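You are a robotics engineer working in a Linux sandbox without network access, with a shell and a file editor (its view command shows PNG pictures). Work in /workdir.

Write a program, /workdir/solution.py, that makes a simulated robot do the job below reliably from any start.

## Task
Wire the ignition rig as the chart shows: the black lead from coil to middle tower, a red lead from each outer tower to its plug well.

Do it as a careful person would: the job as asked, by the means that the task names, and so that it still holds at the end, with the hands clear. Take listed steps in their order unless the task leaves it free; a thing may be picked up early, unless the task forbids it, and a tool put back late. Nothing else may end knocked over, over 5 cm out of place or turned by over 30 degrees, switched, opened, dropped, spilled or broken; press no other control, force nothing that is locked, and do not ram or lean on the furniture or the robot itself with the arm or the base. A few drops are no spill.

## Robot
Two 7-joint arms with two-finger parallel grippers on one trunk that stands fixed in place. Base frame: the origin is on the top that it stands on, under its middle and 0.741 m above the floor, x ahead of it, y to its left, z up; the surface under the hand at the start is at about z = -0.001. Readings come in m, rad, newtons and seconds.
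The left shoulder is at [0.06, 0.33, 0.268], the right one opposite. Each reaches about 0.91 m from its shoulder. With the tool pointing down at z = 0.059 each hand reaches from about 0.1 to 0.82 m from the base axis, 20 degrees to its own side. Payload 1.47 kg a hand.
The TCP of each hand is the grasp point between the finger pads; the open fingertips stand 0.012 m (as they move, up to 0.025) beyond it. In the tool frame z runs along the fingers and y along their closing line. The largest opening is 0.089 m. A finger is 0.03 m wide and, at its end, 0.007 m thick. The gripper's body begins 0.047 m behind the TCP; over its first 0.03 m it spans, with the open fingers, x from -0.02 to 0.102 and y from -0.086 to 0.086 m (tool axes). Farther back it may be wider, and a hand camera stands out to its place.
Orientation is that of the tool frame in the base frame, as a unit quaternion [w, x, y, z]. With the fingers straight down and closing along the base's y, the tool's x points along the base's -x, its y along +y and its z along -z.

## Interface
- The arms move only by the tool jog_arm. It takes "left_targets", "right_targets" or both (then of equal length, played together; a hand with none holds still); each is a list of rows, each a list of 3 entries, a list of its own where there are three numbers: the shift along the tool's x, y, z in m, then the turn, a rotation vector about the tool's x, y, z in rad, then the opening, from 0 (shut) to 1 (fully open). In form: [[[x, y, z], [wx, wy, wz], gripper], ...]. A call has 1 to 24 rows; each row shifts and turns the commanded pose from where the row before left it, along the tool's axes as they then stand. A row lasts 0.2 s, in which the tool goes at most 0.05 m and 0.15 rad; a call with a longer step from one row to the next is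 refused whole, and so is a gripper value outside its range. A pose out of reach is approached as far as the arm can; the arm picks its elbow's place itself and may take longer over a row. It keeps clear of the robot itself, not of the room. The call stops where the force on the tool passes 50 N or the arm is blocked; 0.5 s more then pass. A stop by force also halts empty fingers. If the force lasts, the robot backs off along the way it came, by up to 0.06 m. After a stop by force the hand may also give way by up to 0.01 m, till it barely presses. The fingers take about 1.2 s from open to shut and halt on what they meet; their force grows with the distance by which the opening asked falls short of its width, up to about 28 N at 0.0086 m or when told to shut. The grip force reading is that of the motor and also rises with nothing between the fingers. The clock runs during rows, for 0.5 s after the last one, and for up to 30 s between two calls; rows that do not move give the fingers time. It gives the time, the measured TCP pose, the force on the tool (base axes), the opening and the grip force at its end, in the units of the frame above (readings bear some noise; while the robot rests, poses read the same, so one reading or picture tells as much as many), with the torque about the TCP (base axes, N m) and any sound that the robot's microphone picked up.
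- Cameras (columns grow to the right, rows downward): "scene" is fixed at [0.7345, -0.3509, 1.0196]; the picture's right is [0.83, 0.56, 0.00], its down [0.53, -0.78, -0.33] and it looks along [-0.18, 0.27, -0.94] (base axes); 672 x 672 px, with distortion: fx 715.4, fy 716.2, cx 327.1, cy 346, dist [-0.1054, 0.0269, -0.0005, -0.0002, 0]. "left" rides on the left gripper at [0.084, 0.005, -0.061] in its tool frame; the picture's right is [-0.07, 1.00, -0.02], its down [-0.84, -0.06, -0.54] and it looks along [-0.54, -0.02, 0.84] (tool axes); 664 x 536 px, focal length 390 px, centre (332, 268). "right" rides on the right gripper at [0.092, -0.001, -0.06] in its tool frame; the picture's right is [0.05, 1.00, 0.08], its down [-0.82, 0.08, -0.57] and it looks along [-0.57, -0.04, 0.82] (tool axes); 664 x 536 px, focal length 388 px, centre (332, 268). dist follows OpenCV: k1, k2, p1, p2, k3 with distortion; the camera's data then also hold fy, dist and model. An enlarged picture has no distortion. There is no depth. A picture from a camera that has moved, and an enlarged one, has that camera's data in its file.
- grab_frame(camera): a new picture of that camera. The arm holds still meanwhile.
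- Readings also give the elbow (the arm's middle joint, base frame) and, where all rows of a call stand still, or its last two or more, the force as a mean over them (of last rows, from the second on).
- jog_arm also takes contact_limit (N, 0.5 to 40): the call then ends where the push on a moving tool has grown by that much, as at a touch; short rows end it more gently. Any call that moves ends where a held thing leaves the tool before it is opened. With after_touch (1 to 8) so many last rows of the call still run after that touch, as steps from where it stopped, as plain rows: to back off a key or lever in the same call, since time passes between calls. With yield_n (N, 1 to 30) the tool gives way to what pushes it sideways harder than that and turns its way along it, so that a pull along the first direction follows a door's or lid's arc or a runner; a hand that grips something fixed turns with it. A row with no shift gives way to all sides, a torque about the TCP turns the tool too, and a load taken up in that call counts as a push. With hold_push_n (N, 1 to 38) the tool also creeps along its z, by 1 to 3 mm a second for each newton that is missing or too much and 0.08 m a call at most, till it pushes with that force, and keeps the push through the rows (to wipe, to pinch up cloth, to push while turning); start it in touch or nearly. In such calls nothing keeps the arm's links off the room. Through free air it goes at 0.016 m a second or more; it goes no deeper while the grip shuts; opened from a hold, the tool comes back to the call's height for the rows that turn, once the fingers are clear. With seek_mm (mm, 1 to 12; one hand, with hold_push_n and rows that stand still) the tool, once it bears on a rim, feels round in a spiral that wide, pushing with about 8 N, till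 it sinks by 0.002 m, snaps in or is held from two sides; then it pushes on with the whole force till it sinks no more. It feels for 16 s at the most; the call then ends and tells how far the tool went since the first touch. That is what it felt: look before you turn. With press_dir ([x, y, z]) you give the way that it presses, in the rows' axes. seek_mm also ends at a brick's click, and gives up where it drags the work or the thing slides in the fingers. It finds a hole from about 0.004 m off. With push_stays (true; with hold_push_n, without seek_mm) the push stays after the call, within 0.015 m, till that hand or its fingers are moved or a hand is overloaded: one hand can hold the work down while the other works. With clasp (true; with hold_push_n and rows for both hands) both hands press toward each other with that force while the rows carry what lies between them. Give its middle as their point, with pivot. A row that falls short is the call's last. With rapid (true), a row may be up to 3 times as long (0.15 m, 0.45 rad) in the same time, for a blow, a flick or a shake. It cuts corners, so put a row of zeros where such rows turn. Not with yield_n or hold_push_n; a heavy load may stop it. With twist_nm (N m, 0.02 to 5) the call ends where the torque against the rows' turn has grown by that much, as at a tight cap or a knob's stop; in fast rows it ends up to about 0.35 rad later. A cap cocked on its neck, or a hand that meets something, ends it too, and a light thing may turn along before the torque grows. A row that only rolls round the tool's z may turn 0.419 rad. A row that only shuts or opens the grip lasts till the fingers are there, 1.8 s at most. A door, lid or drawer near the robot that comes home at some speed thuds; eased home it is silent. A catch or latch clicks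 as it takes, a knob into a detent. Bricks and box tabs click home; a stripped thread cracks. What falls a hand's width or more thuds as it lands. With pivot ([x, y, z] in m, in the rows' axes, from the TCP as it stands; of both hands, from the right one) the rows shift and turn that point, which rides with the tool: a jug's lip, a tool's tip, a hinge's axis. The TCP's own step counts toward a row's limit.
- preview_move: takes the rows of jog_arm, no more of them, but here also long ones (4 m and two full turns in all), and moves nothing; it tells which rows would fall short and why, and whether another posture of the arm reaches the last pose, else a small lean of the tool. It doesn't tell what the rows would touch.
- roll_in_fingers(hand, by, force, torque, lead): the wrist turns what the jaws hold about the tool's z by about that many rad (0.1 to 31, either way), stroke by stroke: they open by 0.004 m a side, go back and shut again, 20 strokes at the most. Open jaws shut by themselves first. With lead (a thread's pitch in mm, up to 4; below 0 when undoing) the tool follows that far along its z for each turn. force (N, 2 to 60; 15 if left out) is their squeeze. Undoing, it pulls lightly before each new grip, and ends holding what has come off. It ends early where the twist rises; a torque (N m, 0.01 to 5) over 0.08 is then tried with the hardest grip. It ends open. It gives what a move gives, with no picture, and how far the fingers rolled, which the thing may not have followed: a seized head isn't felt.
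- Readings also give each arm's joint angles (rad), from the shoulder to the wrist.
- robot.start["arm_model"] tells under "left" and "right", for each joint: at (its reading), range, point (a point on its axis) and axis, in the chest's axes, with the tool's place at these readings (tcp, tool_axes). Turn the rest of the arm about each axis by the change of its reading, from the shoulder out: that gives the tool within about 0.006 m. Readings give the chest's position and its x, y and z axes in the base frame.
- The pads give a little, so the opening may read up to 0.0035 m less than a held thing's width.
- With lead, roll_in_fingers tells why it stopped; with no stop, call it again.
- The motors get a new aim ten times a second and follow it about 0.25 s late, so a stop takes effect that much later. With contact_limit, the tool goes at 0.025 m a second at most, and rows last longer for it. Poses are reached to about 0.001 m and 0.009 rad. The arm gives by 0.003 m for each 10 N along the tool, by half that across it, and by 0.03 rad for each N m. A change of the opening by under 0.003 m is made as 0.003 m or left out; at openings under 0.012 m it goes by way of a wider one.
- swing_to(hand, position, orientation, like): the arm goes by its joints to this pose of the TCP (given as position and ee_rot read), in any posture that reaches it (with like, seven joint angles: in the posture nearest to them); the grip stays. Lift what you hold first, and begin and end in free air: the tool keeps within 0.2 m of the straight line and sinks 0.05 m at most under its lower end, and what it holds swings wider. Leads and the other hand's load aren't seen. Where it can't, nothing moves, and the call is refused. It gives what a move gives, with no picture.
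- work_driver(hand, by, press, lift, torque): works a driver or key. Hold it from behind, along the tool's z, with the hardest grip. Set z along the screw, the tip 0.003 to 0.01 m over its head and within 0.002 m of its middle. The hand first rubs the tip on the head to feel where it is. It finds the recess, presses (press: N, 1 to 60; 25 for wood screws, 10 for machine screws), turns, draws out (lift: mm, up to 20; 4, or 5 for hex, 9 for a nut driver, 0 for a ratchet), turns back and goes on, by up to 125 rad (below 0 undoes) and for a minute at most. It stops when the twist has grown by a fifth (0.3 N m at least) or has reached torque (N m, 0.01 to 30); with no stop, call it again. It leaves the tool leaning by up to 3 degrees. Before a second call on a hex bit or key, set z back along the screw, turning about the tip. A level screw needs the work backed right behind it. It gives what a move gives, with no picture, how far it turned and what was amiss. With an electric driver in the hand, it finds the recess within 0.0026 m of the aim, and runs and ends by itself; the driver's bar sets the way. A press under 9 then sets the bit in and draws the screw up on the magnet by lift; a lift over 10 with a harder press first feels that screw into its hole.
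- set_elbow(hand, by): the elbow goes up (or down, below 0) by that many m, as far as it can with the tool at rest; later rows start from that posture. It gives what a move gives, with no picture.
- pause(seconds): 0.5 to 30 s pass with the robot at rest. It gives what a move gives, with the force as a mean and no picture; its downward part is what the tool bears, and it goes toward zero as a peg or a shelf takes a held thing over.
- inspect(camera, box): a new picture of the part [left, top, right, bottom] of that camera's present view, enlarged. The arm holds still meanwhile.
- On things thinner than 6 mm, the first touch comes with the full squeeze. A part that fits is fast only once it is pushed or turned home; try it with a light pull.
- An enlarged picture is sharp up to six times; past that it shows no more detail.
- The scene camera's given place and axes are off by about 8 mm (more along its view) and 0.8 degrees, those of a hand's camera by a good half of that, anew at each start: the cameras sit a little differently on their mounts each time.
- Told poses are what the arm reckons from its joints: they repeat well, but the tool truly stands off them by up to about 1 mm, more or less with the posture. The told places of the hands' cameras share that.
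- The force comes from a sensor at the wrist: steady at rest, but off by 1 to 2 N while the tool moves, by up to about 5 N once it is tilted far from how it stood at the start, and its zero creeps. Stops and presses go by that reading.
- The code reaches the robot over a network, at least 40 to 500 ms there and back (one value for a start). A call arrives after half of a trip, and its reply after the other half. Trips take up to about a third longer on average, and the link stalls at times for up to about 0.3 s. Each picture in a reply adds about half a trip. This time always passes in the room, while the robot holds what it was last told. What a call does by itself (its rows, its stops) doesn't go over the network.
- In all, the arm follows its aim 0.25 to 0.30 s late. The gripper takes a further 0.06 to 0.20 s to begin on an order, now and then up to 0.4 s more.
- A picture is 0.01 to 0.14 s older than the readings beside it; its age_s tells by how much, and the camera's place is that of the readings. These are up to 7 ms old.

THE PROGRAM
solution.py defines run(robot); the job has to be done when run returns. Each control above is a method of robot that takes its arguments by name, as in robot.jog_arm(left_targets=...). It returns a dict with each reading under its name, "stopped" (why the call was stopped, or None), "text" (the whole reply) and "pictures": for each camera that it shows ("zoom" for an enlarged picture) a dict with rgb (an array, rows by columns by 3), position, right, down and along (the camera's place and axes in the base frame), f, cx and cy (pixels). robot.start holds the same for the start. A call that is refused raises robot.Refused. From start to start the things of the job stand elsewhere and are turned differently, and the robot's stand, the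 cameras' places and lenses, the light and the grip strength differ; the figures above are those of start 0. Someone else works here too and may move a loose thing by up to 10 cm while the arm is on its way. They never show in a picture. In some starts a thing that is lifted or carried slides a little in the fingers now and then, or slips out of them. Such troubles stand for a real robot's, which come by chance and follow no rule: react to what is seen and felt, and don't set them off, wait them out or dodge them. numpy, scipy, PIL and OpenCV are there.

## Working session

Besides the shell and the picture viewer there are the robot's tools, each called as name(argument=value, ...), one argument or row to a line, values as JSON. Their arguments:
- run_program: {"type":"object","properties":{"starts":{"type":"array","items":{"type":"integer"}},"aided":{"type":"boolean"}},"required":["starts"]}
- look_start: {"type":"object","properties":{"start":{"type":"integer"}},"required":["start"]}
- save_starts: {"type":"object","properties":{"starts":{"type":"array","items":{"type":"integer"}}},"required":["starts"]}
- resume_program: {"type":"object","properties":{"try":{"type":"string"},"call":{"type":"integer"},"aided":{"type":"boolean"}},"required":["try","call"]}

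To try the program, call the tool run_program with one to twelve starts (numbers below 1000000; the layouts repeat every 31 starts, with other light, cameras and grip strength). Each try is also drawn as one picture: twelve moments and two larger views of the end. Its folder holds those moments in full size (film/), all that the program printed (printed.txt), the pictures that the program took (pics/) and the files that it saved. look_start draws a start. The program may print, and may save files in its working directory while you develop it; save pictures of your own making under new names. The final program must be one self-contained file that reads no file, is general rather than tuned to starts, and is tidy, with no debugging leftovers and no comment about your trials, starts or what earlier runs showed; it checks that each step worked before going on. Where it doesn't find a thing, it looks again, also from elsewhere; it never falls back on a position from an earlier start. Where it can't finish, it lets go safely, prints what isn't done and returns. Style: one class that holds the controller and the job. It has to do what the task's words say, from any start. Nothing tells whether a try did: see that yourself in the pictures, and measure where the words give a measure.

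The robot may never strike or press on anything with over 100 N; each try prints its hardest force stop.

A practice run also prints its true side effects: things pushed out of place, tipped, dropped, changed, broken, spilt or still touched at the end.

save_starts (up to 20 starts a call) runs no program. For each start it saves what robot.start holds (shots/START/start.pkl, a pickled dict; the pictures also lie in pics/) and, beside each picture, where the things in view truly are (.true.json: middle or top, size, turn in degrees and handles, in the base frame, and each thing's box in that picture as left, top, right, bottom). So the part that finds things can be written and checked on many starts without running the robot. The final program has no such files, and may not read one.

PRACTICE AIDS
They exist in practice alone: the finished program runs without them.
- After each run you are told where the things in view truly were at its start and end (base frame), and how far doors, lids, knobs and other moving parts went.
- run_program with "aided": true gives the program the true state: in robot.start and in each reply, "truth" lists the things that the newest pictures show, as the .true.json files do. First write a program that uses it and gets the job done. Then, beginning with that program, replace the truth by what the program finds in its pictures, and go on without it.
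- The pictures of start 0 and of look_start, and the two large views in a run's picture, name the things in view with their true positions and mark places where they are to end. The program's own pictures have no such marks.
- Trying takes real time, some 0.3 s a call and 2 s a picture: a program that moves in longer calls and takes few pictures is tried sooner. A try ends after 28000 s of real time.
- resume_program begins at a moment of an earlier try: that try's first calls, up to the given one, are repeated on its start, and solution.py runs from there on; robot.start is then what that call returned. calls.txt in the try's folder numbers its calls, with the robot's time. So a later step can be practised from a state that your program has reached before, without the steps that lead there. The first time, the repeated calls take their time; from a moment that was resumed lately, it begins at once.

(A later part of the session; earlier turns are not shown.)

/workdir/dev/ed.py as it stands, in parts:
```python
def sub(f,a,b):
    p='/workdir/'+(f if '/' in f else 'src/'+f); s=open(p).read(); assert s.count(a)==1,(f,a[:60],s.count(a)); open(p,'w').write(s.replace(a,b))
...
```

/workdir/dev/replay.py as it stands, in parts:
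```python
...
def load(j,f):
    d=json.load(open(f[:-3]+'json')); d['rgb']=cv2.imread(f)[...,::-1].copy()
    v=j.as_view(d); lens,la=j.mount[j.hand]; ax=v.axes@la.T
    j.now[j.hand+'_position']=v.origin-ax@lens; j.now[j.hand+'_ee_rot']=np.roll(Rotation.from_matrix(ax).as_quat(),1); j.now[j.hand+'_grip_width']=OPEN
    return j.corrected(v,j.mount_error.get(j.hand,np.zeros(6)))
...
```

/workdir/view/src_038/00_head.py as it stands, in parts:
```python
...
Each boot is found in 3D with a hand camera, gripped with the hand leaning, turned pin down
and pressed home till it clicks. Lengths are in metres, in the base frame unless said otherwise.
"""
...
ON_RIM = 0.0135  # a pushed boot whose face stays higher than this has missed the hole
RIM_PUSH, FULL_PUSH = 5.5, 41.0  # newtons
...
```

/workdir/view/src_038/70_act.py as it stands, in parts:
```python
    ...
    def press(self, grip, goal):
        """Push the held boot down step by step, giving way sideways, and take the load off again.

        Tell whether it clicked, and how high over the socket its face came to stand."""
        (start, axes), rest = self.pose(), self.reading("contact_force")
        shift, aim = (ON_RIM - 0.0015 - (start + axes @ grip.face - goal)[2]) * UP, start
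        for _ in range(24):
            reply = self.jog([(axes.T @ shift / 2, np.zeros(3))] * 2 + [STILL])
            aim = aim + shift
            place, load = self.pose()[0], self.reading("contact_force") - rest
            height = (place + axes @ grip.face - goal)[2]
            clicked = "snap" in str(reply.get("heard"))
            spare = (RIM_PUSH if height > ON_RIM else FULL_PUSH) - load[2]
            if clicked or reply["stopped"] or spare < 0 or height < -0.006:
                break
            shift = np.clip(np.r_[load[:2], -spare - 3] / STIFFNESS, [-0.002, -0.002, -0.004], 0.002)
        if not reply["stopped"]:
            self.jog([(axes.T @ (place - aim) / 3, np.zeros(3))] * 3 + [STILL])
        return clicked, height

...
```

```bash
cd /workdir; for d in runs/021* runs/028* ; do echo "$d $(grep -h 'press True' $d/say.txt | sed 's/.*\] \(-\?[0-9.]*\) [0-9]* [^ ]* [^,]*,[^,]*,\([^:]*\):[^,]*,[^,]*,\(.*\)/\2@\3>\1/' | tr '\n' ' ')"; done; grep -n "RIM_PUSH\|FULL_PUSH" src/*.py
```

```text
runs/021_start26 3.9@23>-0.4 3.4@19>-0.8 4.7@12>-0.0 
runs/021_start27 3.1@19>-1.9 4.0@11>-0.2 4.0@23>-1.3 4.9@14>0.6 2.9@11>-0.2 3.8@19>-0.9 3.6@17>-0.8 4.7@14>1.1 3.8@19>-0.9 4.1@11>-0.4 
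runs/021_start62 4.3@19>-0.3 4.4@20>-0.2 3.6@18>-0.7 4.7@14>0.1 3.9@21>-0.4 4.3@18>-0.6 4.6@15>-0.3 4.3@21>-0.0 4.8@14>0.5 1.6@18>-1.0 
runs/021_start63 4.3@18>-0.2 4.5@21>0.0 3.6@25>-0.7 4.5@12>0.1 4.1@23>-0.3 3.9@14>-0.5 3.8@13>-0.7 3.1@15>-0.6 5.4@15>0.4 4.2@12>-0.1 
runs/021_start64 3.4@20>-1.5 3.4@22>-1.2 3.6@10>0.1 4.1@13>-0.0 4.1@19>-0.6 4.7@12>0.2 3.2@18>-1.1 3.3@26>-0.5 3.2@20>-1.3 1.3@11>-0.6 
runs/021_start65 3.4@22>-1.2 3.5@12>-0.6 3.6@17>-0.8 3.7@13>-0.6 4.2@25>-0.4 3.2@26>0.1 4.1@18>-0.5 3.5@14>-0.5 3.9@18>-0.5 3.1@22>-0.9 
runs/021_start67 3.5@14>-0.8 3.6@13>-0.7 2.0@19>-1.2 4.5@12>0.4 2.1@15>-0.4 3.9@25>-1.5 3.1@14>-0.9 4.4@12>-0.1 3.8@18>-0.3 4.0@16>-0.2 
runs/021_start68 4.2@12>-0.0 4.8@14>0.1 1.7@12>-0.5 4.6@14>-0.2 1.6@12>0.0 4.1@21>0.1 4.4@17>-0.4 2.2@26>-2.5 4.1@22>-0.5 3.8@25>-0.2 
runs/021_start69 3.8@22>-1.1 3.6@16>-0.4 4.1@22>-0.9 4.8@12>-0.1 1.5@14>-0.4 4.0@15>-0.6 3.4@17>-0.8 4.1@20>-0.6 3.8@24>-0.4 2.5@10>-0.4 
runs/021_start70 3.8@16>-1.0 3.8@18>-0.3 2.6@16>-1.8 3.7@22>-0.8 4.5@12>0.5 3.7@18>-0.6 2.8@21>-1.5 3.9@26>-0.4 4.4@17>0.1 4.5@11>0.7 
runs/021_start71 4.2@19>-0.3 4.3@13>-0.1 3.9@21>-0.8 3.7@20>-0.6 4.2@14>-0.5 3.8@12>-0.5 4.0@13>0.0 3.0@15>-0.7 4.0@19>-0.5 2.9@26>-1.1 
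runs/021_start72 3.5@15>-0.7 3.5@12>-0.9 3.6@19>-0.7 2.9@12>-0.6 2.9@15>-1.4 3.7@21>-1.2 3.8@10>-0.5 3.2@20>-1.2 3.9@13>0.2 0.8@26>-0.8 
runs/028_start100 3.3@14>-1.3 4.4@12>0.3 4.3@14>0.6 3.1@12>-0.1 3.7@19>-0.6 4.8@9>1.0 4.2@15>-0.3 2.4@10>-0.2 3.6@25>-0.6 4.6@15>1.1 
runs/028_start205 3.1@16>-1.1 4.1@11>-0.0 4.5@12>0.3 4.5@15>0.2 3.4@12>-0.7 4.5@17>-0.4 4.1@20>-0.5 4.5@17>-0.0 3.8@23>-0.3 3.9@21>-0.6 
runs/028_start208 3.7@21>-1.0 4.6@19>0.1 3.7@21>-1.1 1.6@10>0.0 1.4@11>-0.9 5.1@14>0.7 3.5@25>-0.9 3.7@24>-0.3 3.9@13>-0.3 4.6@12>0.1 
runs/028_start211 3.8@13>-0.6 4.6@16>0.1 4.2@18>-0.9 3.7@26>-0.7 3.6@22>-0.7 3.8@24>-0.7 3.8@24>-0.3 4.5@17>0.4 3.5@22>-0.9 3.9@17>0.2 
runs/028_start212 3.5@22>-0.7 3.9@22>-0.5 3.3@24>-1.5 4.7@17>-0.2 3.7@23>-0.2 3.6@14>-0.7 3.4@21>-1.2 4.6@11>-0.4 3.5@17>-1.1 4.9@11>1.0 
runs/028_start213 3.4@18>-0.6 4.2@21>-0.7 4.2@19>-0.5 3.6@12>-0.4 4.5@20>-0.2 3.7@16>-0.5 4.0@22>-0.4 4.5@11>0.9 3.6@23>-0.9 3.6@17>-0.4 
runs/028_start221 3.2@26>-1.1 3.7@19>-0.2 3.7@26>-1.0 4.4@20>-0.3 4.5@10>1.0 4.3@18>-0.3 4.6@18>0.5 4.4@23>-0.1 3.6@22>-0.8 4.0@16>-0.2 
runs/028_start222 3.4@24>-0.9 4.3@12>-0.2 3.6@17>-1.0 4.3@24>0.1 4.9@17>0.9 3.5@24>-0.8 5.3@12>0.9 5.1@16>1.4 4.7@20>0.2 4.4@10>-0.2 
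runs/028_start228 3.1@16>-1.2 4.0@22>-1.1 3.7@15>-1.3 4.1@11>0.3 4.1@12>-0.7 4.1@15>-0.5 5.4@24>0.1 3.5@17>-0.6 3.3@19>-1.1 1.7@12>-0.6 
runs/028_start229 4.0@22>-0.9 4.2@9>0.7 4.3@19>-1.0 3.7@13>-0.8 4.2@21>-0.6 4.5@17>0.3 4.0@17>-0.8 3.4@25>-0.8 4.1@15>-0.2 3.9@11>-0.0 
runs/028_start237 3.2@25>-1.3 3.7@23>-0.4 4.8@10>0.3 3.9@16>-0.7 3.8@24>-0.9 4.3@17>-0.7 5.3@21>-0.9 4.2@20>-0.8 2.7@14>-1.5 4.3@22>-0.2 
runs/028_start250 3.9@11>-0.2 3.5@24>-0.6 4.0@20>-0.3 3.4@20>-0.6 3.5@16>-0.7 4.3@19>-0.6 4.1@19>-0.8 4.1@14>-0.6 1.4@13>-0.6 2.9@21>-1.0 
src/00_head.py:97:RIM_PUSH, FULL_PUSH = 5.5, 41.0  # newtons
src/70_act.py:96:            spare = (RIM_PUSH if height > ON_RIM else FULL_PUSH) - load[2]
```

```bash
cd /workdir/dev; python - <<'E'
from ed import *
sub('00_head.py','RIM_PUSH, FULL_PUSH = 5.5, 41.0  # newtons','RIM_PUSH, FULL_PUSH, SEAT_PUSH = 5.5, 41.0, 20.0  # newtons: on a rim, till the click, after the click')
sub('00_head.py','and pressed home till it clicks. Lengths','and pressed in till it clicks and seats. Lengths')
sub('70_act.py','''        for _ in range(24):
''','''        clicked = False
        for _ in range(26):
''')
sub('70_act.py','''            clicked = "snap" in str(reply.get("heard"))
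            spare = (RIM_PUSH if height > ON_RIM else FULL_PUSH) - load[2]
            if clicked or reply["stopped"] or spare < 0 or height < -0.006:''','''            clicked |= "snap" in str(reply.get("heard"))
            spare = (SEAT_PUSH if clicked else RIM_PUSH if height > ON_RIM else FULL_PUSH) - load[2]
            if reply["stopped"] or spare < 0 or height < -0.006:''')
E
cd ..; cat src/*.py > solution.py; python -c "import solution; print('ok')"; awk 'length>110' solution.py; head -5 solution.py; grep -n -A22 "def press" solution.py; rm -rf view/src_040; cp -r src view/src_040; md5sum solution.py
```

```text
ok
"""Wire the ignition rig: the black lead from coil to middle tower, then the red leads by the chart.

Each boot is found in 3D with a hand camera, gripped with the hand leaning, turned pin down
and pressed in till it clicks and seats. Lengths are in metres, in the base frame unless said otherwise.
"""
1364:    def press(self, grip, goal):
1365-        """Push the held boot down step by step, giving way sideways, and take the load off again.
1366-
1367-        Tell whether it clicked, and how high over the socket its face came to stand."""
1368-        (start, axes), rest = self.pose(), self.reading("contact_force")
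1369-        shift, aim = (ON_RIM - 0.0015 - (start + axes @ grip.face - goal)[2]) * UP, start
1370-        clicked = False
1371-        for _ in range(26):
1372-            reply = self.jog([(axes.T @ shift / 2, np.zeros(3))] * 2 + [STILL])
1373-            aim = aim + shift
1374-            place, load = self.pose()[0], self.reading("contact_force") - rest
1375-            height = (place + axes @ grip.face - goal)[2]
1376-            clicked |= "snap" in str(reply.get("heard"))
1377-            spare = (SEAT_PUSH if clicked else RIM_PUSH if height > ON_RIM else FULL_PUSH) - load[2]
1378-            if reply["stopped"] or spare < 0 or height < -0.006:
1379-                break
1380-            shift = np.clip(np.r_[load[:2], -spare - 3] / STIFFNESS, [-0.002, -0.002, -0.004], 0.002)
1381-        if not reply["stopped"]:
1382-            self.jog([(axes.T @ (place - aim) / 3, np.zeros(3))] * 3 + [STILL])
1383-        return clicked, height
1384-
1385-    def plug(self, plan):
1386-        """Set the pin in its socket, feeling round for the hole if need be, and press it home."""
6a5d01b9d2a175b4bab38c363a84432d  solution.py
```

run_program(
  starts=[325,326,327,328,329,330,331,332,333,335,336,337],
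)

```text
start 325: the program ran to its end; ended at 733 s after 432 calls; force stops 0; side effects: none; picture: runs/040_start325/film.png
truly, at the start (base frame, m): coil lead middle [0.563, -0.13, 0.01]; black lead boot middle [0.404, -0.148, 0.014], turned 99.0 degrees; black lead boot middle [0.722, -0.111, 0.014], turned -87.0 degrees; red plug lead middle [0.475, -0.113, 0.01]; red lead boot middle [0.237, -0.14, 0.014], turned -89.0 degrees; red lead boot middle [0.714, -0.084, 0.014], turned -92.0 degrees; red plug lead middle [0.641, -0.066, 0.01]; red lead boot middle [0.403, -0.094, 0.014], turned -107.0 degrees; red lead boot middle [0.879, -0.038, 0.014], turned 113.0 degrees; red plug lead middle [0.469, -0.059, 0.01]; red lead boot middle [0.231, -0.087, 0.014], turned -89.0 degrees; red lead boot middle [0.707, -0.031, 0.014], turned -92.0 degrees; red plug lead middle [0.635, -0.012, 0.01]; red lead boot middle [0.396, -0.04, 0.014], turned -107.0 degrees; red lead boot middle [0.873, 0.016, 0.014], turned 113.0 degrees; ignition rig middle [0.574, -0.225, 0.062], turned 7.0 degrees
truly, at the end (base frame, m): coil lead middle [0.711, -0.206, 0.216]; black lead boot middle [0.768, -0.201, 0.124], turned -142.0 degrees; black lead boot middle [0.659, -0.215, 0.13], turned -91.0 degrees; red plug lead middle [0.563, -0.241, 0.218]; red lead boot middle [0.685, -0.236, 0.12], turned 56.0 degrees; red lead boot middle [0.445, -0.24, 0.082], turned -107.0 degrees; red plug lead middle [0.628, -0.174, 0.212]; red lead boot middle [0.68, -0.188, 0.12], turned -58.0 degrees; red lead boot middle [0.565, -0.225, 0.082], turned 74.0 degrees; red plug lead middle [0.503, -0.242, 0.214]; red lead boot middle [0.386, -0.247, 0.082], turned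 -57.0 degrees; red lead boot middle [0.638, -0.241, 0.12], turned 148.0 degrees; red plug lead middle [0.59, -0.174, 0.194]; red lead boot middle [0.632, -0.194, 0.12], turned -13.0 degrees; red lead boot middle [0.505, -0.232, 0.082], turned 93.0 degrees; ignition chart middle [0.509, 0.329, 0.13], turned 6.0 degrees
Wired: coil to middle, D to 2, 1 to A, B to 3, C to 4

start 326: the program ran to its end; ended at 1288 s after 748 calls; force stops 2, the hardest at 67 N; side effects: ig rig was pushed out of place; picture: runs/040_start326/film.png
truly, at the start (base frame, m): coil lead middle [0.541, -0.186, 0.01]; black lead boot middle [0.382, -0.192, 0.014], turned 94.0 degrees; black lead boot middle [0.701, -0.179, 0.014], turned -91.0 degrees; red plug lead middle [0.456, -0.162, 0.01]; red lead boot middle [0.216, -0.172, 0.014], turned -93.0 degrees; red lead boot middle [0.695, -0.152, 0.014], turned -97.0 degrees; red plug lead middle [0.624, -0.128, 0.01]; red lead boot middle [0.384, -0.138, 0.014], turned -111.0 degrees; red lead boot middle [0.864, -0.118, 0.014], turned 108.0 degrees; red plug lead middle [0.453, -0.108, 0.01]; red lead boot middle [0.213, -0.118, 0.014], turned -93.0 degrees; red lead boot middle [0.693, -0.098, 0.014], turned -97.0 degrees; red plug lead middle [0.622, -0.074, 0.01]; red lead boot middle [0.382, -0.084, 0.014], turned -111.0 degrees; red lead boot middle [0.862, -0.065, 0.014], turned 108.0 degrees; ignition rig middle [0.545, -0.282, 0.061], turned 2.0 degrees
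truly, at the end (base frame, m): coil lead middle [0.424, -0.082, 0.199]; black lead boot middle [0.5, -0.069, 0.126], turned 127.0 degrees; black lead boot middle [0.39, -0.077, 0.131], turned -124.0 degrees; red plug lead middle [0.387, -0.029, 0.002]; red lead boot middle [0.15, 0.003, 0.006], turned 80.0 degrees; red lead boot middle [0.627, -0.039, 0.006], turned -92.0 degrees; red plug lead middle [0.568, -0.021, 0.005]; red lead boot middle [0.332, -0.017, 0.005], turned 99.0 degrees; red lead boot middle [0.793, -0.095, 0.013], turned -118.0 degrees; red plug lead middle [0.401, 0.012, 0.002]; red lead boot middle [0.161, 0.019, 0.005], turned 87.0 degrees; red lead boot middle [0.64, 0.0, 0.005], turned -95.0 degrees; red plug lead middle [0.578, 0.013, 0.002]; red lead boot middle [0.34, 0.023, 0.006], turned -94.0 degrees; red lead boot middle [0.806, -0.051, 0.014], turned 148.0 degrees; ignition rig middle [0.306, -0.081, 0.062], turned 5.0 degrees
Not done: the black lead from coil to middle, the red lead from D to 2, the red lead from 1 to A, the red lead from B to 3, the red lead from C to 4 (too many attempts failed).

start 327: the program ran to its end; ended at 821 s after 433 calls; force stops 0; side effects: none; picture: runs/040_start327/film.png
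truly, at the start (base frame, m): coil lead middle [0.518, 0.149, 0.005]; black lead boot middle [0.678, 0.14, 0.009], turned -91.0 degrees; black lead boot middle [0.358, 0.157, 0.009], turned 84.0 degrees; red plug lead middle [0.601, 0.117, 0.005]; red lead boot middle [0.841, 0.105, 0.009], turned 81.0 degrees; red lead boot middle [0.362, 0.13, 0.009], turned 76.0 degrees; red plug lead middle [0.43, 0.099, 0.005]; red lead boot middle [0.67, 0.087, 0.009], turned 68.0 degrees; red lead boot middle [0.191, 0.112, 0.009], turned -76.0 degrees; red plug lead middle [0.599, 0.064, 0.005]; red lead boot middle [0.838, 0.051, 0.009], turned 81.0 degrees; red lead boot middle [0.359, 0.076, 0.009], turned 76.0 degrees; red plug lead middle [0.428, 0.045, 0.005]; red lead boot middle [0.667, 0.033, 0.009], turned 68.0 degrees; red lead boot middle [0.188, 0.058, 0.009], turned -76.0 degrees; ignition chart middle [0.515, -0.315, 0.125], turned 176.0 degrees
truly, at the end (base frame, m): coil lead middle [0.385, 0.249, 0.21]; black lead boot middle [0.439, 0.249, 0.125], turned -112.0 degrees; black lead boot middle [0.329, 0.255, 0.119], turned -168.0 degrees; red plug lead middle [0.518, 0.244, 0.207]; red lead boot middle [0.534, 0.244, 0.077], turned 133.0 degrees; red lead boot middle [0.414, 0.227, 0.115], turned -108.0 degrees; red plug lead middle [0.482, 0.243, 0.16]; red lead boot middle [0.462, 0.225, 0.115], turned 165.0 degrees; red lead boot middle [0.593, 0.242, 0.077], turned 121.0 degrees; red plug lead middle [0.534, 0.259, 0.213]; red lead boot middle [0.416, 0.274, 0.115], turned -121.0 degrees; red lead boot middle [0.653, 0.238, 0.077], turned -20.0 degrees; red plug lead middle [0.589, 0.252, 0.211]; red lead boot middle [0.713, 0.235, 0.077],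 turned 73.0 degrees; red lead boot middle [0.464, 0.272, 0.115], turned -1.0 degrees; ignition chart middle [0.515, -0.315, 0.125], turned 176.0 degrees
Wired: coil to middle, D to 2, 1 to A, B to 3, C to 4

start 328: the program ran to its end; ended at 788 s after 424 calls; force stops 0; side effects: none; picture: runs/040_start328/film.png
truly, at the start (base frame, m): coil lead middle [0.545, -0.122, 0.011]; black lead boot middle [0.386, -0.139, 0.015], turned 98.0 degrees; black lead boot middle [0.704, -0.104, 0.015], turned -87.0 degrees; red plug lead middle [0.458, -0.104, 0.011]; red lead boot middle [0.219, -0.13, 0.015], turned -90.0 degrees; red lead boot middle [0.697, -0.078, 0.015], turned -95.0 degrees; red plug lead middle [0.624, -0.059, 0.011]; red lead boot middle [0.385, -0.084, 0.015], turned -103.0 degrees; red lead boot middle [0.863, -0.033, 0.015], turned 113.0 degrees; red plug lead middle [0.452, -0.05, 0.011]; red lead boot middle [0.214, -0.076, 0.015], turned -90.0 degrees; red lead boot middle [0.691, -0.024, 0.015], turned -95.0 degrees; red plug lead middle [0.618, -0.005, 0.011]; red lead boot middle [0.38, -0.031, 0.015], turned -103.0 degrees; red lead boot middle [0.857, 0.021, 0.015], turned 113.0 degrees; ignition rig middle [0.556, -0.217, 0.062], turned 6.0 degrees
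truly, at the end (base frame, m): coil lead middle [0.692, -0.202, 0.216]; black lead boot middle [0.75, -0.196, 0.124], turned -150.0 degrees; black lead boot middle [0.64, -0.209, 0.13], turned -90.0 degrees; red plug lead middle [0.496, -0.238, 0.216]; red lead boot middle [0.368, -0.238, 0.082], turned -59.0 degrees; red lead boot middle [0.619, -0.235, 0.12], turned 117.0 degrees; red plug lead middle [0.608, -0.201, 0.167]; red lead boot middle [0.614, -0.187, 0.12], turned -35.0 degrees; red lead boot middle [0.486, -0.225, 0.082], turned 41.0 degrees; red plug lead middle [0.541, -0.237, 0.219]; red lead boot middle [0.667, -0.23, 0.12], turned 65.0 degrees; red lead boot middle [0.427, -0.231, 0.082], turned 125.0 degrees; red plug lead middle [0.573, -0.23, 0.21]; red lead boot middle [0.662, -0.181, 0.12], turned -71.0 degrees; red lead boot middle [0.546, -0.219, 0.082], turned -126.0 degrees; ignition chart middle [0.499, 0.337, 0.131], turned 7.0 degrees
Wired: coil to middle, D to 2, 1 to A, B to 3, C to 4

start 329: the program ran to its end; ended at 1026 s after 500 calls; force stops 0; side effects: none; picture: runs/040_start329/film.png
truly, at the start (base frame, m): coil lead middle [0.559, 0.134, 0.009]; black lead boot middle [0.718, 0.118, 0.013], turned -93.0 degrees; black lead boot middle [0.399, 0.149, 0.013], turned 81.0 degrees; red plug lead middle [0.64, 0.099, 0.009]; red lead boot middle [0.879, 0.075, 0.013], turned 78.0 degrees; red lead boot middle [0.402, 0.122, 0.013], turned 73.0 degrees; red plug lead middle [0.469, 0.088, 0.009]; red lead boot middle [0.708, 0.065, 0.013], turned 65.0 degrees; red lead boot middle [0.23, 0.111, 0.013], turned -79.0 degrees; red plug lead middle [0.635, 0.045, 0.009]; red lead boot middle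 [0.874, 0.022, 0.013], turned 78.0 degrees; red lead boot middle [0.396, 0.068, 0.013], turned 73.0 degrees; red plug lead middle [0.463, 0.034, 0.009]; red lead boot middle [0.702, 0.011, 0.013], turned 65.0 degrees; red lead boot middle [0.224, 0.058, 0.013], turned -79.0 degrees; ignition chart middle [0.505, -0.329, 0.129], turned 174.0 degrees
truly, at the end (base frame, m): coil lead middle [0.433, 0.241, 0.214]; black lead boot middle [0.484, 0.238, 0.129], turned -89.0 degrees; black lead boot middle [0.374, 0.248, 0.123], turned -173.0 degrees; red plug lead middle [0.535, 0.215, 0.226]; red lead boot middle [0.578, 0.228, 0.081], turned 121.0 degrees; red lead boot middle [0.457, 0.216, 0.119], turned -121.0 degrees; red plug lead middle [0.59, 0.246, 0.216]; red lead boot middle [0.462, 0.264, 0.119], turned -104.0 degrees; red lead boot middle [0.698, 0.217, 0.081], turned -164.0 degrees; red plug lead middle [0.588, 0.219, 0.226]; red lead boot middle [0.638, 0.222, 0.081], turned 129.0 degrees; red lead boot middle [0.505, 0.211, 0.119], turned -135.0 degrees; red plug lead middle [0.638, 0.236, 0.214]; red lead boot middle [0.757, 0.211, 0.081], turned 62.0 degrees; red lead boot middle [0.51, 0.259, 0.119], turned 11.0 degrees; ignition chart middle [0.505, -0.329, 0.129], turned 174.0 degrees
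Wired: coil to middle, D to 2, 1 to A, B to 3, C to 4

start 330: the program ran to its end; ended at 883 s after 357 calls; force stops 0; side effects: none; picture: runs/040_start330/film.png
truly, at the start (base frame, m): coil lead middle [0.574, 0.212, 0.011]; black lead boot middle [0.734, 0.213, 0.015], turned -87.0 degrees; black lead boot middle [0.414, 0.21, 0.015], turned 87.0 degrees; red plug lead middle [0.659, 0.185, 0.011]; red lead boot middle [0.899, 0.187, 0.015], turned 84.0 degrees; red lead boot middle [0.419, 0.183, 0.015], turned 79.0 degrees; red plug lead middle [0.49, 0.157, 0.011]; red lead boot middle [0.73, 0.159, 0.015], turned 71.0 degrees; red lead boot middle [0.25, 0.155, 0.015], turned -73.0 degrees; red plug lead middle [0.66, 0.131, 0.011]; red lead boot middle [0.9, 0.133, 0.015], turned 84.0 degrees; red lead boot middle [0.42, 0.129, 0.015], turned 79.0 degrees; red plug lead middle [0.49, 0.103, 0.011]; red lead boot middle [0.73, 0.105, 0.015], turned 71.0 degrees; red lead boot middle [0.25, 0.101, 0.015], turned -72.0 degrees; ignition rig middle [0.573, 0.308, 0.063], turned -180.0 degrees
truly, at the end (base frame, m): coil lead middle [0.437, 0.303, 0.217]; black lead boot middle [0.378, 0.306, 0.125], turned -31.0 degrees; black lead boot middle [0.489, 0.307, 0.131], turned 76.0 degrees; red plug lead middle [0.66, 0.186, 0.011]; red lead boot middle [0.9, 0.188, 0.015], turned -77.0 degrees; red lead boot middle [0.42, 0.183, 0.015], turned 90.0 degrees; red plug lead middle [0.861, 0.236, 0.175]; red lead boot middle [0.947, 0.146, 0.035], turned 35.0 degrees; red lead boot middle [0.764, 0.309, 0.083], turned -117.0 degrees; red plug lead middle [0.66, 0.129, 0.011]; red lead boot middle [0.9, 0.133, 0.015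], turned 36.0 degrees; red lead boot middle [0.42, 0.13, 0.015], turned -91.0 degrees; red plug lead middle [0.582, 0.309, 0.216]; red lead boot middle [0.464, 0.331, 0.121], turned -145.0 degrees; red lead boot middle [0.703, 0.309, 0.083], turned 13.0 degrees
Not done: the red lead from 1 to A, the red lead from B to 3, the red lead from C to 4 (too many attempts failed).

start 331: the program ran to its end; ended at 955 s after 480 calls; force stops 0; side effects: none; picture: runs/040_start331/film.png
truly, at the start (base frame, m): coil lead middle [0.529, 0.211, 0.004]; black lead boot middle [0.689, 0.218, 0.008], turned -85.0 degrees; black lead boot middle [0.369, 0.203, 0.008], turned 89.0 degrees; red plug lead middle [0.615, 0.188, 0.004]; red lead boot middle [0.855, 0.198, 0.008], turned 87.0 degrees; red lead boot middle [0.375, 0.176, 0.008], turned 84.0 degrees; red plug lead middle [0.447, 0.153, 0.004]; red lead boot middle [0.686, 0.164, 0.008], turned 69.0 degrees; red lead boot middle [0.207, 0.142, 0.008], turned -72.0 degrees; red plug lead middle [0.617, 0.134, 0.004]; red lead boot middle [0.857, 0.145, 0.008], turned 87.0 degrees; red lead boot middle [0.378, 0.122, 0.008], turned 84.0 degrees; red plug lead middle [0.449, 0.099, 0.004]; red lead boot middle [0.689, 0.11, 0.008], turned 69.0 degrees; red lead boot middle [0.209, 0.088, 0.008], turned -71.0 degrees; ignition chart middle [0.55, -0.25, 0.124], turned -177.0 degrees
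truly, at the end (base frame, m): coil lead middle [0.387, 0.297, 0.209]; black lead boot middle [0.33, 0.297, 0.118], turned 42.0 degrees; black lead boot middle [0.44, 0.303, 0.124], turned 97.0 degrees; red plug lead middle [0.559, 0.325, 0.21]; red lead boot middle [0.595, 0.31, 0.076], turned 141.0 degrees; red lead boot middle [0.465, 0.28, 0.113], turned -112.0 degrees; red plug lead middle [0.484, 0.296, 0.223]; red lead boot middle [0.535, 0.307, 0.075], turned 124.0 degrees; red lead boot middle [0.417, 0.277, 0.114], turned -127.0 degrees; red plug lead middle [0.587, 0.327, 0.21]; red lead boot middle [0.714, 0.315, 0.076], turned 84.0 degrees; red lead boot middle [0.463, 0.327, 0.114], turned 3.0 degrees; red plug lead middle [0.55, 0.322, 0.209]; red lead boot middle [0.415, 0.325, 0.113], turned -87.0 degrees; red lead boot middle [0.655, 0.312, 0.076], turned 33.0 degrees; ignition chart middle [0.55, -0.25, 0.124], turned -177.0 degrees
Wired: coil to middle, D to 2, 1 to A, B to 3, C to 4

start 332: the program ran to its end; ended at 838 s after 449 calls; force stops 0; side effects: none; picture: runs/040_start332/film.png
truly, at the start (base frame, m): coil lead middle [0.548, 0.236, 0.007]; black lead boot middle [0.707, 0.248, 0.011], turned -83.0 degrees; black lead boot middle [0.388, 0.224, 0.011], turned 91.0 degrees; red plug lead middle [0.634, 0.215, 0.006]; red lead boot middle [0.874, 0.233, 0.011], turned 88.0 degrees; red lead boot middle [0.395, 0.198, 0.011], turned 83.0 degrees; red plug lead middle [0.467, 0.176, 0.006]; red lead boot middle [0.706, 0.193, 0.011], turned 75.0 degrees; red lead boot middle [0.227, 0.158, 0.011], turned -69.0 degrees; red plug lead middle [0.638, 0.161, 0.006]; red lead boot middle [0.878,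 0.179, 0.011], turned 88.0 degrees; red lead boot middle [0.399, 0.144, 0.011], turned 83.0 degrees; red plug lead middle [0.471, 0.122, 0.006]; red lead boot middle [0.71, 0.14, 0.011], turned 75.0 degrees; red lead boot middle [0.231, 0.104, 0.011], turned -69.0 degrees; ignition chart middle [0.564, -0.225, 0.126], turned -177.0 degrees
truly, at the end (base frame, m): coil lead middle [0.405, 0.318, 0.212]; black lead boot middle [0.346, 0.317, 0.12], turned -19.0 degrees; black lead boot middle [0.456, 0.326, 0.126], turned 82.0 degrees; red plug lead middle [0.468, 0.326, 0.169]; red lead boot middle [0.551, 0.332, 0.078], turned -92.0 degrees; red lead boot middle [0.434, 0.3, 0.116], turned -112.0 degrees; red plug lead middle [0.553, 0.354, 0.214]; red lead boot middle [0.43, 0.348, 0.116], turned -68.0 degrees; red lead boot middle [0.67, 0.341, 0.078], turned -16.0 degrees; red plug lead middle [0.563, 0.326, 0.224]; red lead boot middle [0.611, 0.337, 0.078], turned 128.0 degrees; red lead boot middle [0.481, 0.303, 0.116], turned -115.0 degrees; red plug lead middle [0.607, 0.351, 0.212]; red lead boot middle [0.73, 0.346, 0.078], turned 78.0 degrees; red lead boot middle [0.478, 0.351, 0.116], turned 25.0 degrees
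Wired: coil to middle, D to 2, 1 to A, B to 3, C to 4

start 333: the program ran to its end; ended at 1003 s after 418 calls; force stops 0; side effects: ig coil lead a on the floor; ig coil lead b on the floor; picture: runs/040_start333/film.png
truly, at the start (base frame, m): coil lead middle [0.551, 0.127, 0.012]; black lead boot middle [0.709, 0.108, 0.016], turned -94.0 degrees; black lead boot middle [0.392, 0.145, 0.016], turned 80.0 degrees; red plug lead middle [0.632, 0.09, 0.011]; red lead boot middle [0.87, 0.061, 0.016], turned 77.0 degrees; red lead boot middle [0.393, 0.118, 0.016], turned 72.0 degrees; red plug lead middle [0.46, 0.083, 0.011]; red lead boot middle [0.698, 0.054, 0.016], turned 64.0 degrees; red lead boot middle [0.221, 0.111, 0.016], turned -80.0 degrees; red plug lead middle [0.625, 0.036, 0.011]; red lead boot middle [0.864, 0.008, 0.016], turned 77.0 degrees; red lead boot middle [0.387, 0.064, 0.016], turned 72.0 degrees; red plug lead middle [0.453, 0.029, 0.011]; red lead boot middle [0.692, 0.001, 0.016], turned 64.0 degrees; red lead boot middle [0.215, 0.057, 0.016], turned -80.0 degrees; ignition chart middle [0.518, -0.332, 0.131], turned 173.0 degrees
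truly, at the end (base frame, m): red plug lead middle [0.632, 0.09, 0.011]; red lead boot middle [0.87, 0.061, 0.016], turned -56.0 degrees; red lead boot middle [0.393, 0.118, 0.016], turned 83.0 degrees; red plug lead middle [0.46, 0.083, 0.011]; red lead boot middle [0.698, 0.054, 0.016], turned -92.0 degrees; red lead boot middle [0.221, 0.111, 0.016], turned 82.0 degrees; red plug lead middle [0.625, 0.036, 0.011]; red lead boot middle [0.864, 0.008, 0.016], turned -83.0 degrees; red lead boot middle [0.387, 0.064, 0.016], turned 82.0 degrees; red plug lead middle [0.453, 0.029, 0.011]; red lead boot middle [0.692, 0.001, 0.016], turned -89.0 degrees; red lead boot middle [0.215, 0.057, 0.016], turned 83.0 degrees; ignition chart middle [0.518, -0.332, 0.131], turned 173.0 degrees
Not done: the black lead from coil to middle, the red lead from D to 2, the red lead from 1 to A, the red lead from B to 3, the red lead from C to 4 (too many attempts failed).

start 335: the program ran to its end; ended at 723 s after 451 calls; force stops 0; side effects: none; picture: runs/040_start335/film.png
truly, at the start (base frame, m): coil lead middle [0.566, 0.187, 0.012]; black lead boot middle [0.726, 0.178, 0.016], turned -91.0 degrees; black lead boot middle [0.406, 0.194, 0.016], turned 84.0 degrees; red plug lead middle [0.65, 0.155, 0.012]; red lead boot middle [0.89, 0.143, 0.016], turned 81.0 degrees; red lead boot middle [0.41, 0.167, 0.016], turned 76.0 degrees; red plug lead middle [0.479, 0.137, 0.012]; red lead boot middle [0.718, 0.125, 0.016], turned 68.0 degrees; red lead boot middle [0.239, 0.148, 0.016], turned -76.0 degrees; red plug lead middle [0.647, 0.101, 0.012]; red lead boot middle [0.887, 0.089, 0.016], turned 81.0 degrees; red lead boot middle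 [0.407, 0.113, 0.016], turned 76.0 degrees; red plug lead middle [0.476, 0.083, 0.012]; red lead boot middle [0.716, 0.071, 0.016], turned 68.0 degrees; red lead boot middle [0.236, 0.094, 0.016], turned -76.0 degrees; ignition rig middle [0.571, 0.282, 0.063], turned 177.0 degrees
truly, at the end (base frame, m): coil lead middle [0.437, 0.287, 0.217]; black lead boot middle [0.487, 0.287, 0.131], turned -78.0 degrees; black lead boot middle [0.377, 0.291, 0.125], turned 177.0 degrees; red plug lead middle [0.539, 0.267, 0.229]; red lead boot middle [0.582, 0.281, 0.083], turned 108.0 degrees; red lead boot middle [0.461, 0.264, 0.121], turned -113.0 degrees; red plug lead middle [0.641, 0.292, 0.217]; red lead boot middle [0.761, 0.273, 0.083], turned 67.0 degrees; red lead boot middle [0.512, 0.309, 0.121], turned 10.0 degrees; red plug lead middle [0.593, 0.273, 0.229]; red lead boot middle [0.642, 0.279, 0.083], turned 123.0 degrees; red lead boot middle [0.509, 0.261, 0.121], turned -123.0 degrees; red plug lead middle [0.592, 0.3, 0.219]; red lead boot middle [0.464, 0.312, 0.121], turned -115.0 degrees; red lead boot middle [0.701, 0.275, 0.083], turned -147.0 degrees
Wired: coil to middle, D to 2, 1 to A, B to 3, C to 4

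start 336: the program ran to its end; ended at 849 s after 471 calls; force stops 0; side effects: none; picture: runs/040_start336/film.png
truly, at the start (base frame, m): coil lead middle [0.532, -0.189, 0.008]; black lead boot middle [0.372, -0.196, 0.012], turned 96.0 degrees; black lead boot middle [0.692, -0.181, 0.012], turned -91.0 degrees; red plug lead middle [0.446, -0.166, 0.008]; red lead boot middle [0.206, -0.176, 0.012], turned -105.0 degrees; red lead boot middle [0.686, -0.158, 0.012], turned 96.0 degrees; red plug lead middle [0.614, -0.131, 0.008]; red lead boot middle [0.374, -0.142, 0.012], turned -96.0 degrees; red lead boot middle [0.854, -0.12, 0.012], turned 113.0 degrees; red plug lead middle [0.443, -0.116, 0.008]; red lead boot middle [0.203, -0.124, 0.012], turned 93.0 degrees; red lead boot middle [0.683, -0.118, 0.012], turned -96.0 degrees; red plug lead middle [0.612, -0.081, 0.008]; red lead boot middle [0.372, -0.083, 0.013], turned -119.0 degrees; red lead boot middle [0.851, -0.063, 0.012], turned 96.0 degrees; ignition rig middle [0.536, -0.285, 0.059], turned 3.0 degrees
truly, at the end (base frame, m): coil lead middle [0.674, -0.275, 0.213]; black lead boot middle [0.732, -0.275, 0.121], turned -177.0 degrees; black lead boot middle [0.621, -0.281, 0.127], turned -113.0 degrees; red plug lead middle [0.569, -0.264, 0.222]; red lead boot middle [0.645, -0.255, 0.118], turned -68.0 degrees; red lead boot middle [0.526, -0.285, 0.079], turned -155.0 degrees; red plug lead middle [0.563, -0.27, 0.205]; red lead boot middle [0.596, -0.258, 0.118], turned -32.0 degrees; red lead boot middle [0.467, -0.288, 0.08], turned 76.0 degrees; red plug lead middle [0.518, -0.303, 0.215]; red lead boot middle [0.646, -0.304, 0.117], turned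 59.0 degrees; red lead boot middle [0.407, -0.29, 0.079], turned 69.0 degrees; red plug lead middle [0.471, -0.298, 0.214]; red lead boot middle [0.347, -0.293, 0.079], turned -51.0 degrees; red lead boot middle [0.599, -0.306, 0.117], turned 103.0 degrees
Wired: coil to middle, D to 2, 1 to A, B to 3, C to 4

start 337: the program ran to its end; ended at 687 s after 412 calls; force stops 0; side effects: none; picture: runs/040_start337/film.png
truly, at the start (base frame, m): coil lead middle [0.533, -0.159, 0.006]; black lead boot middle [0.374, -0.175, 0.009], turned 98.0 degrees; black lead boot middle [0.692, -0.141, 0.009], turned -87.0 degrees; red plug lead middle [0.446, -0.14, 0.005]; red lead boot middle [0.207, -0.166, 0.009], turned -90.0 degrees; red lead boot middle [0.684, -0.115, 0.009], turned -95.0 degrees; red plug lead middle [0.612, -0.095, 0.005]; red lead boot middle [0.373, -0.121, 0.009], turned -103.0 degrees; red lead boot middle [0.851, -0.069, 0.009], turned 113.0 degrees; red plug lead middle [0.44, -0.087, 0.005]; red lead boot middle [0.201, -0.112, 0.009], turned -90.0 degrees; red lead boot middle [0.679, -0.061, 0.009], turned -95.0 degrees; red plug lead middle [0.606, -0.042, 0.005]; red lead boot middle [0.367, -0.067, 0.009], turned -103.0 degrees; red lead boot middle [0.845, -0.016, 0.009], turned 113.0 degrees; ignition rig middle [0.543, -0.253, 0.057], turned 6.0 degrees
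truly, at the end (base frame, m): coil lead middle [0.68, -0.236, 0.211]; black lead boot middle [0.738, -0.232, 0.119], turned 176.0 degrees; black lead boot middle [0.628, -0.245, 0.125], turned -100.0 degrees; red plug lead middle [0.575, -0.233, 0.223]; red lead boot middle [0.534, -0.254, 0.077], turned -71.0 degrees; red lead boot middle [0.65, -0.218, 0.115], turned 86.0 degrees; red plug lead middle [0.532, -0.231, 0.219]; red lead boot middle [0.602, -0.223, 0.115], turned -31.0 degrees; red lead boot middle [0.475, -0.26, 0.077], turned 76.0 degrees; red plug lead middle [0.531, -0.271, 0.213]; red lead boot middle [0.655, -0.266, 0.115], turned 60.0 degrees; red lead boot middle [0.415, -0.267, 0.077], turned 120.0 degrees; red plug lead middle [0.479, -0.27, 0.211]; red lead boot middle [0.355, -0.274, 0.077], turned -44.0 degrees; red lead boot middle [0.607, -0.27, 0.115], turned 127.0 degrees; ignition chart middle [0.447, 0.307, 0.125], turned 1.0 degrees
Wired: coil to middle, D to 2, 1 to A, B to 3, C to 4
```

```bash
cd /workdir && md5sum solution.py && wc -l solution.py src/*.py && ls && ls dev && ls -d runs/040* 2>/dev/null || ls -d */040* 
```

```text
6a5d01b9d2a175b4bab38c363a84432d  solution.py
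  1485 solution.py
   185 src/00_head.py
   244 src/10_control.py
    91 src/20_camera.py
   134 src/30_rig.py
   107 src/35_chart.py
   176 src/40_boots.py
   160 src/50_leads.py
   183 src/60_plan.py
   142 src/70_act.py
    63 src/80_job.py
  2970 total
__pycache__
dev
pics
runs
shots
solution.py
src
start0
view
ba0.py
ba1.py
base.py
coarse.py
common.py
dry.py
ed.py
emu.py
eps.py
gdata.py
handm.py
harness.py
last.py
mk.py
mkcache.py
odd.sh
off.py
peek.py
peek2.py
peek3.py
pics.py
prof.py
replay.py
rooms.py
run_calib.py
run_chart.py
run_far.py
run_first.py
run_full.py
run_ins.py
run_pick.py
run_picks.py
say.sh
show.py
surveys.py
t2.py
t_309.py
t_309b.py
t_blue.py
t_cc.py
t_depth.py
t_flat.py
t_follow.py
t_snag.py
t_spot.py
t_spot2.py
t_sweep.py
t_tip.py
tags.py
tboots.py
tbr.py
tchart.py
tconf.py
tends.py
tfollow.py
tg2.py
tg3.py
tg4.py
tg5.py
tgauge.py
tplan.py
tplan2.py
tplate.py
tseat.py
tshove.py
ttint.py
ttrace.py
two.sh
vbr.py
vconf.py
vtrace.py
runs/040_start325
runs/040_start326
runs/040_start327
runs/040_start328
runs/040_start329
runs/040_start330
runs/040_start331
runs/040_start332
runs/040_start333
runs/040_start335
runs/040_start336
runs/040_start337
```

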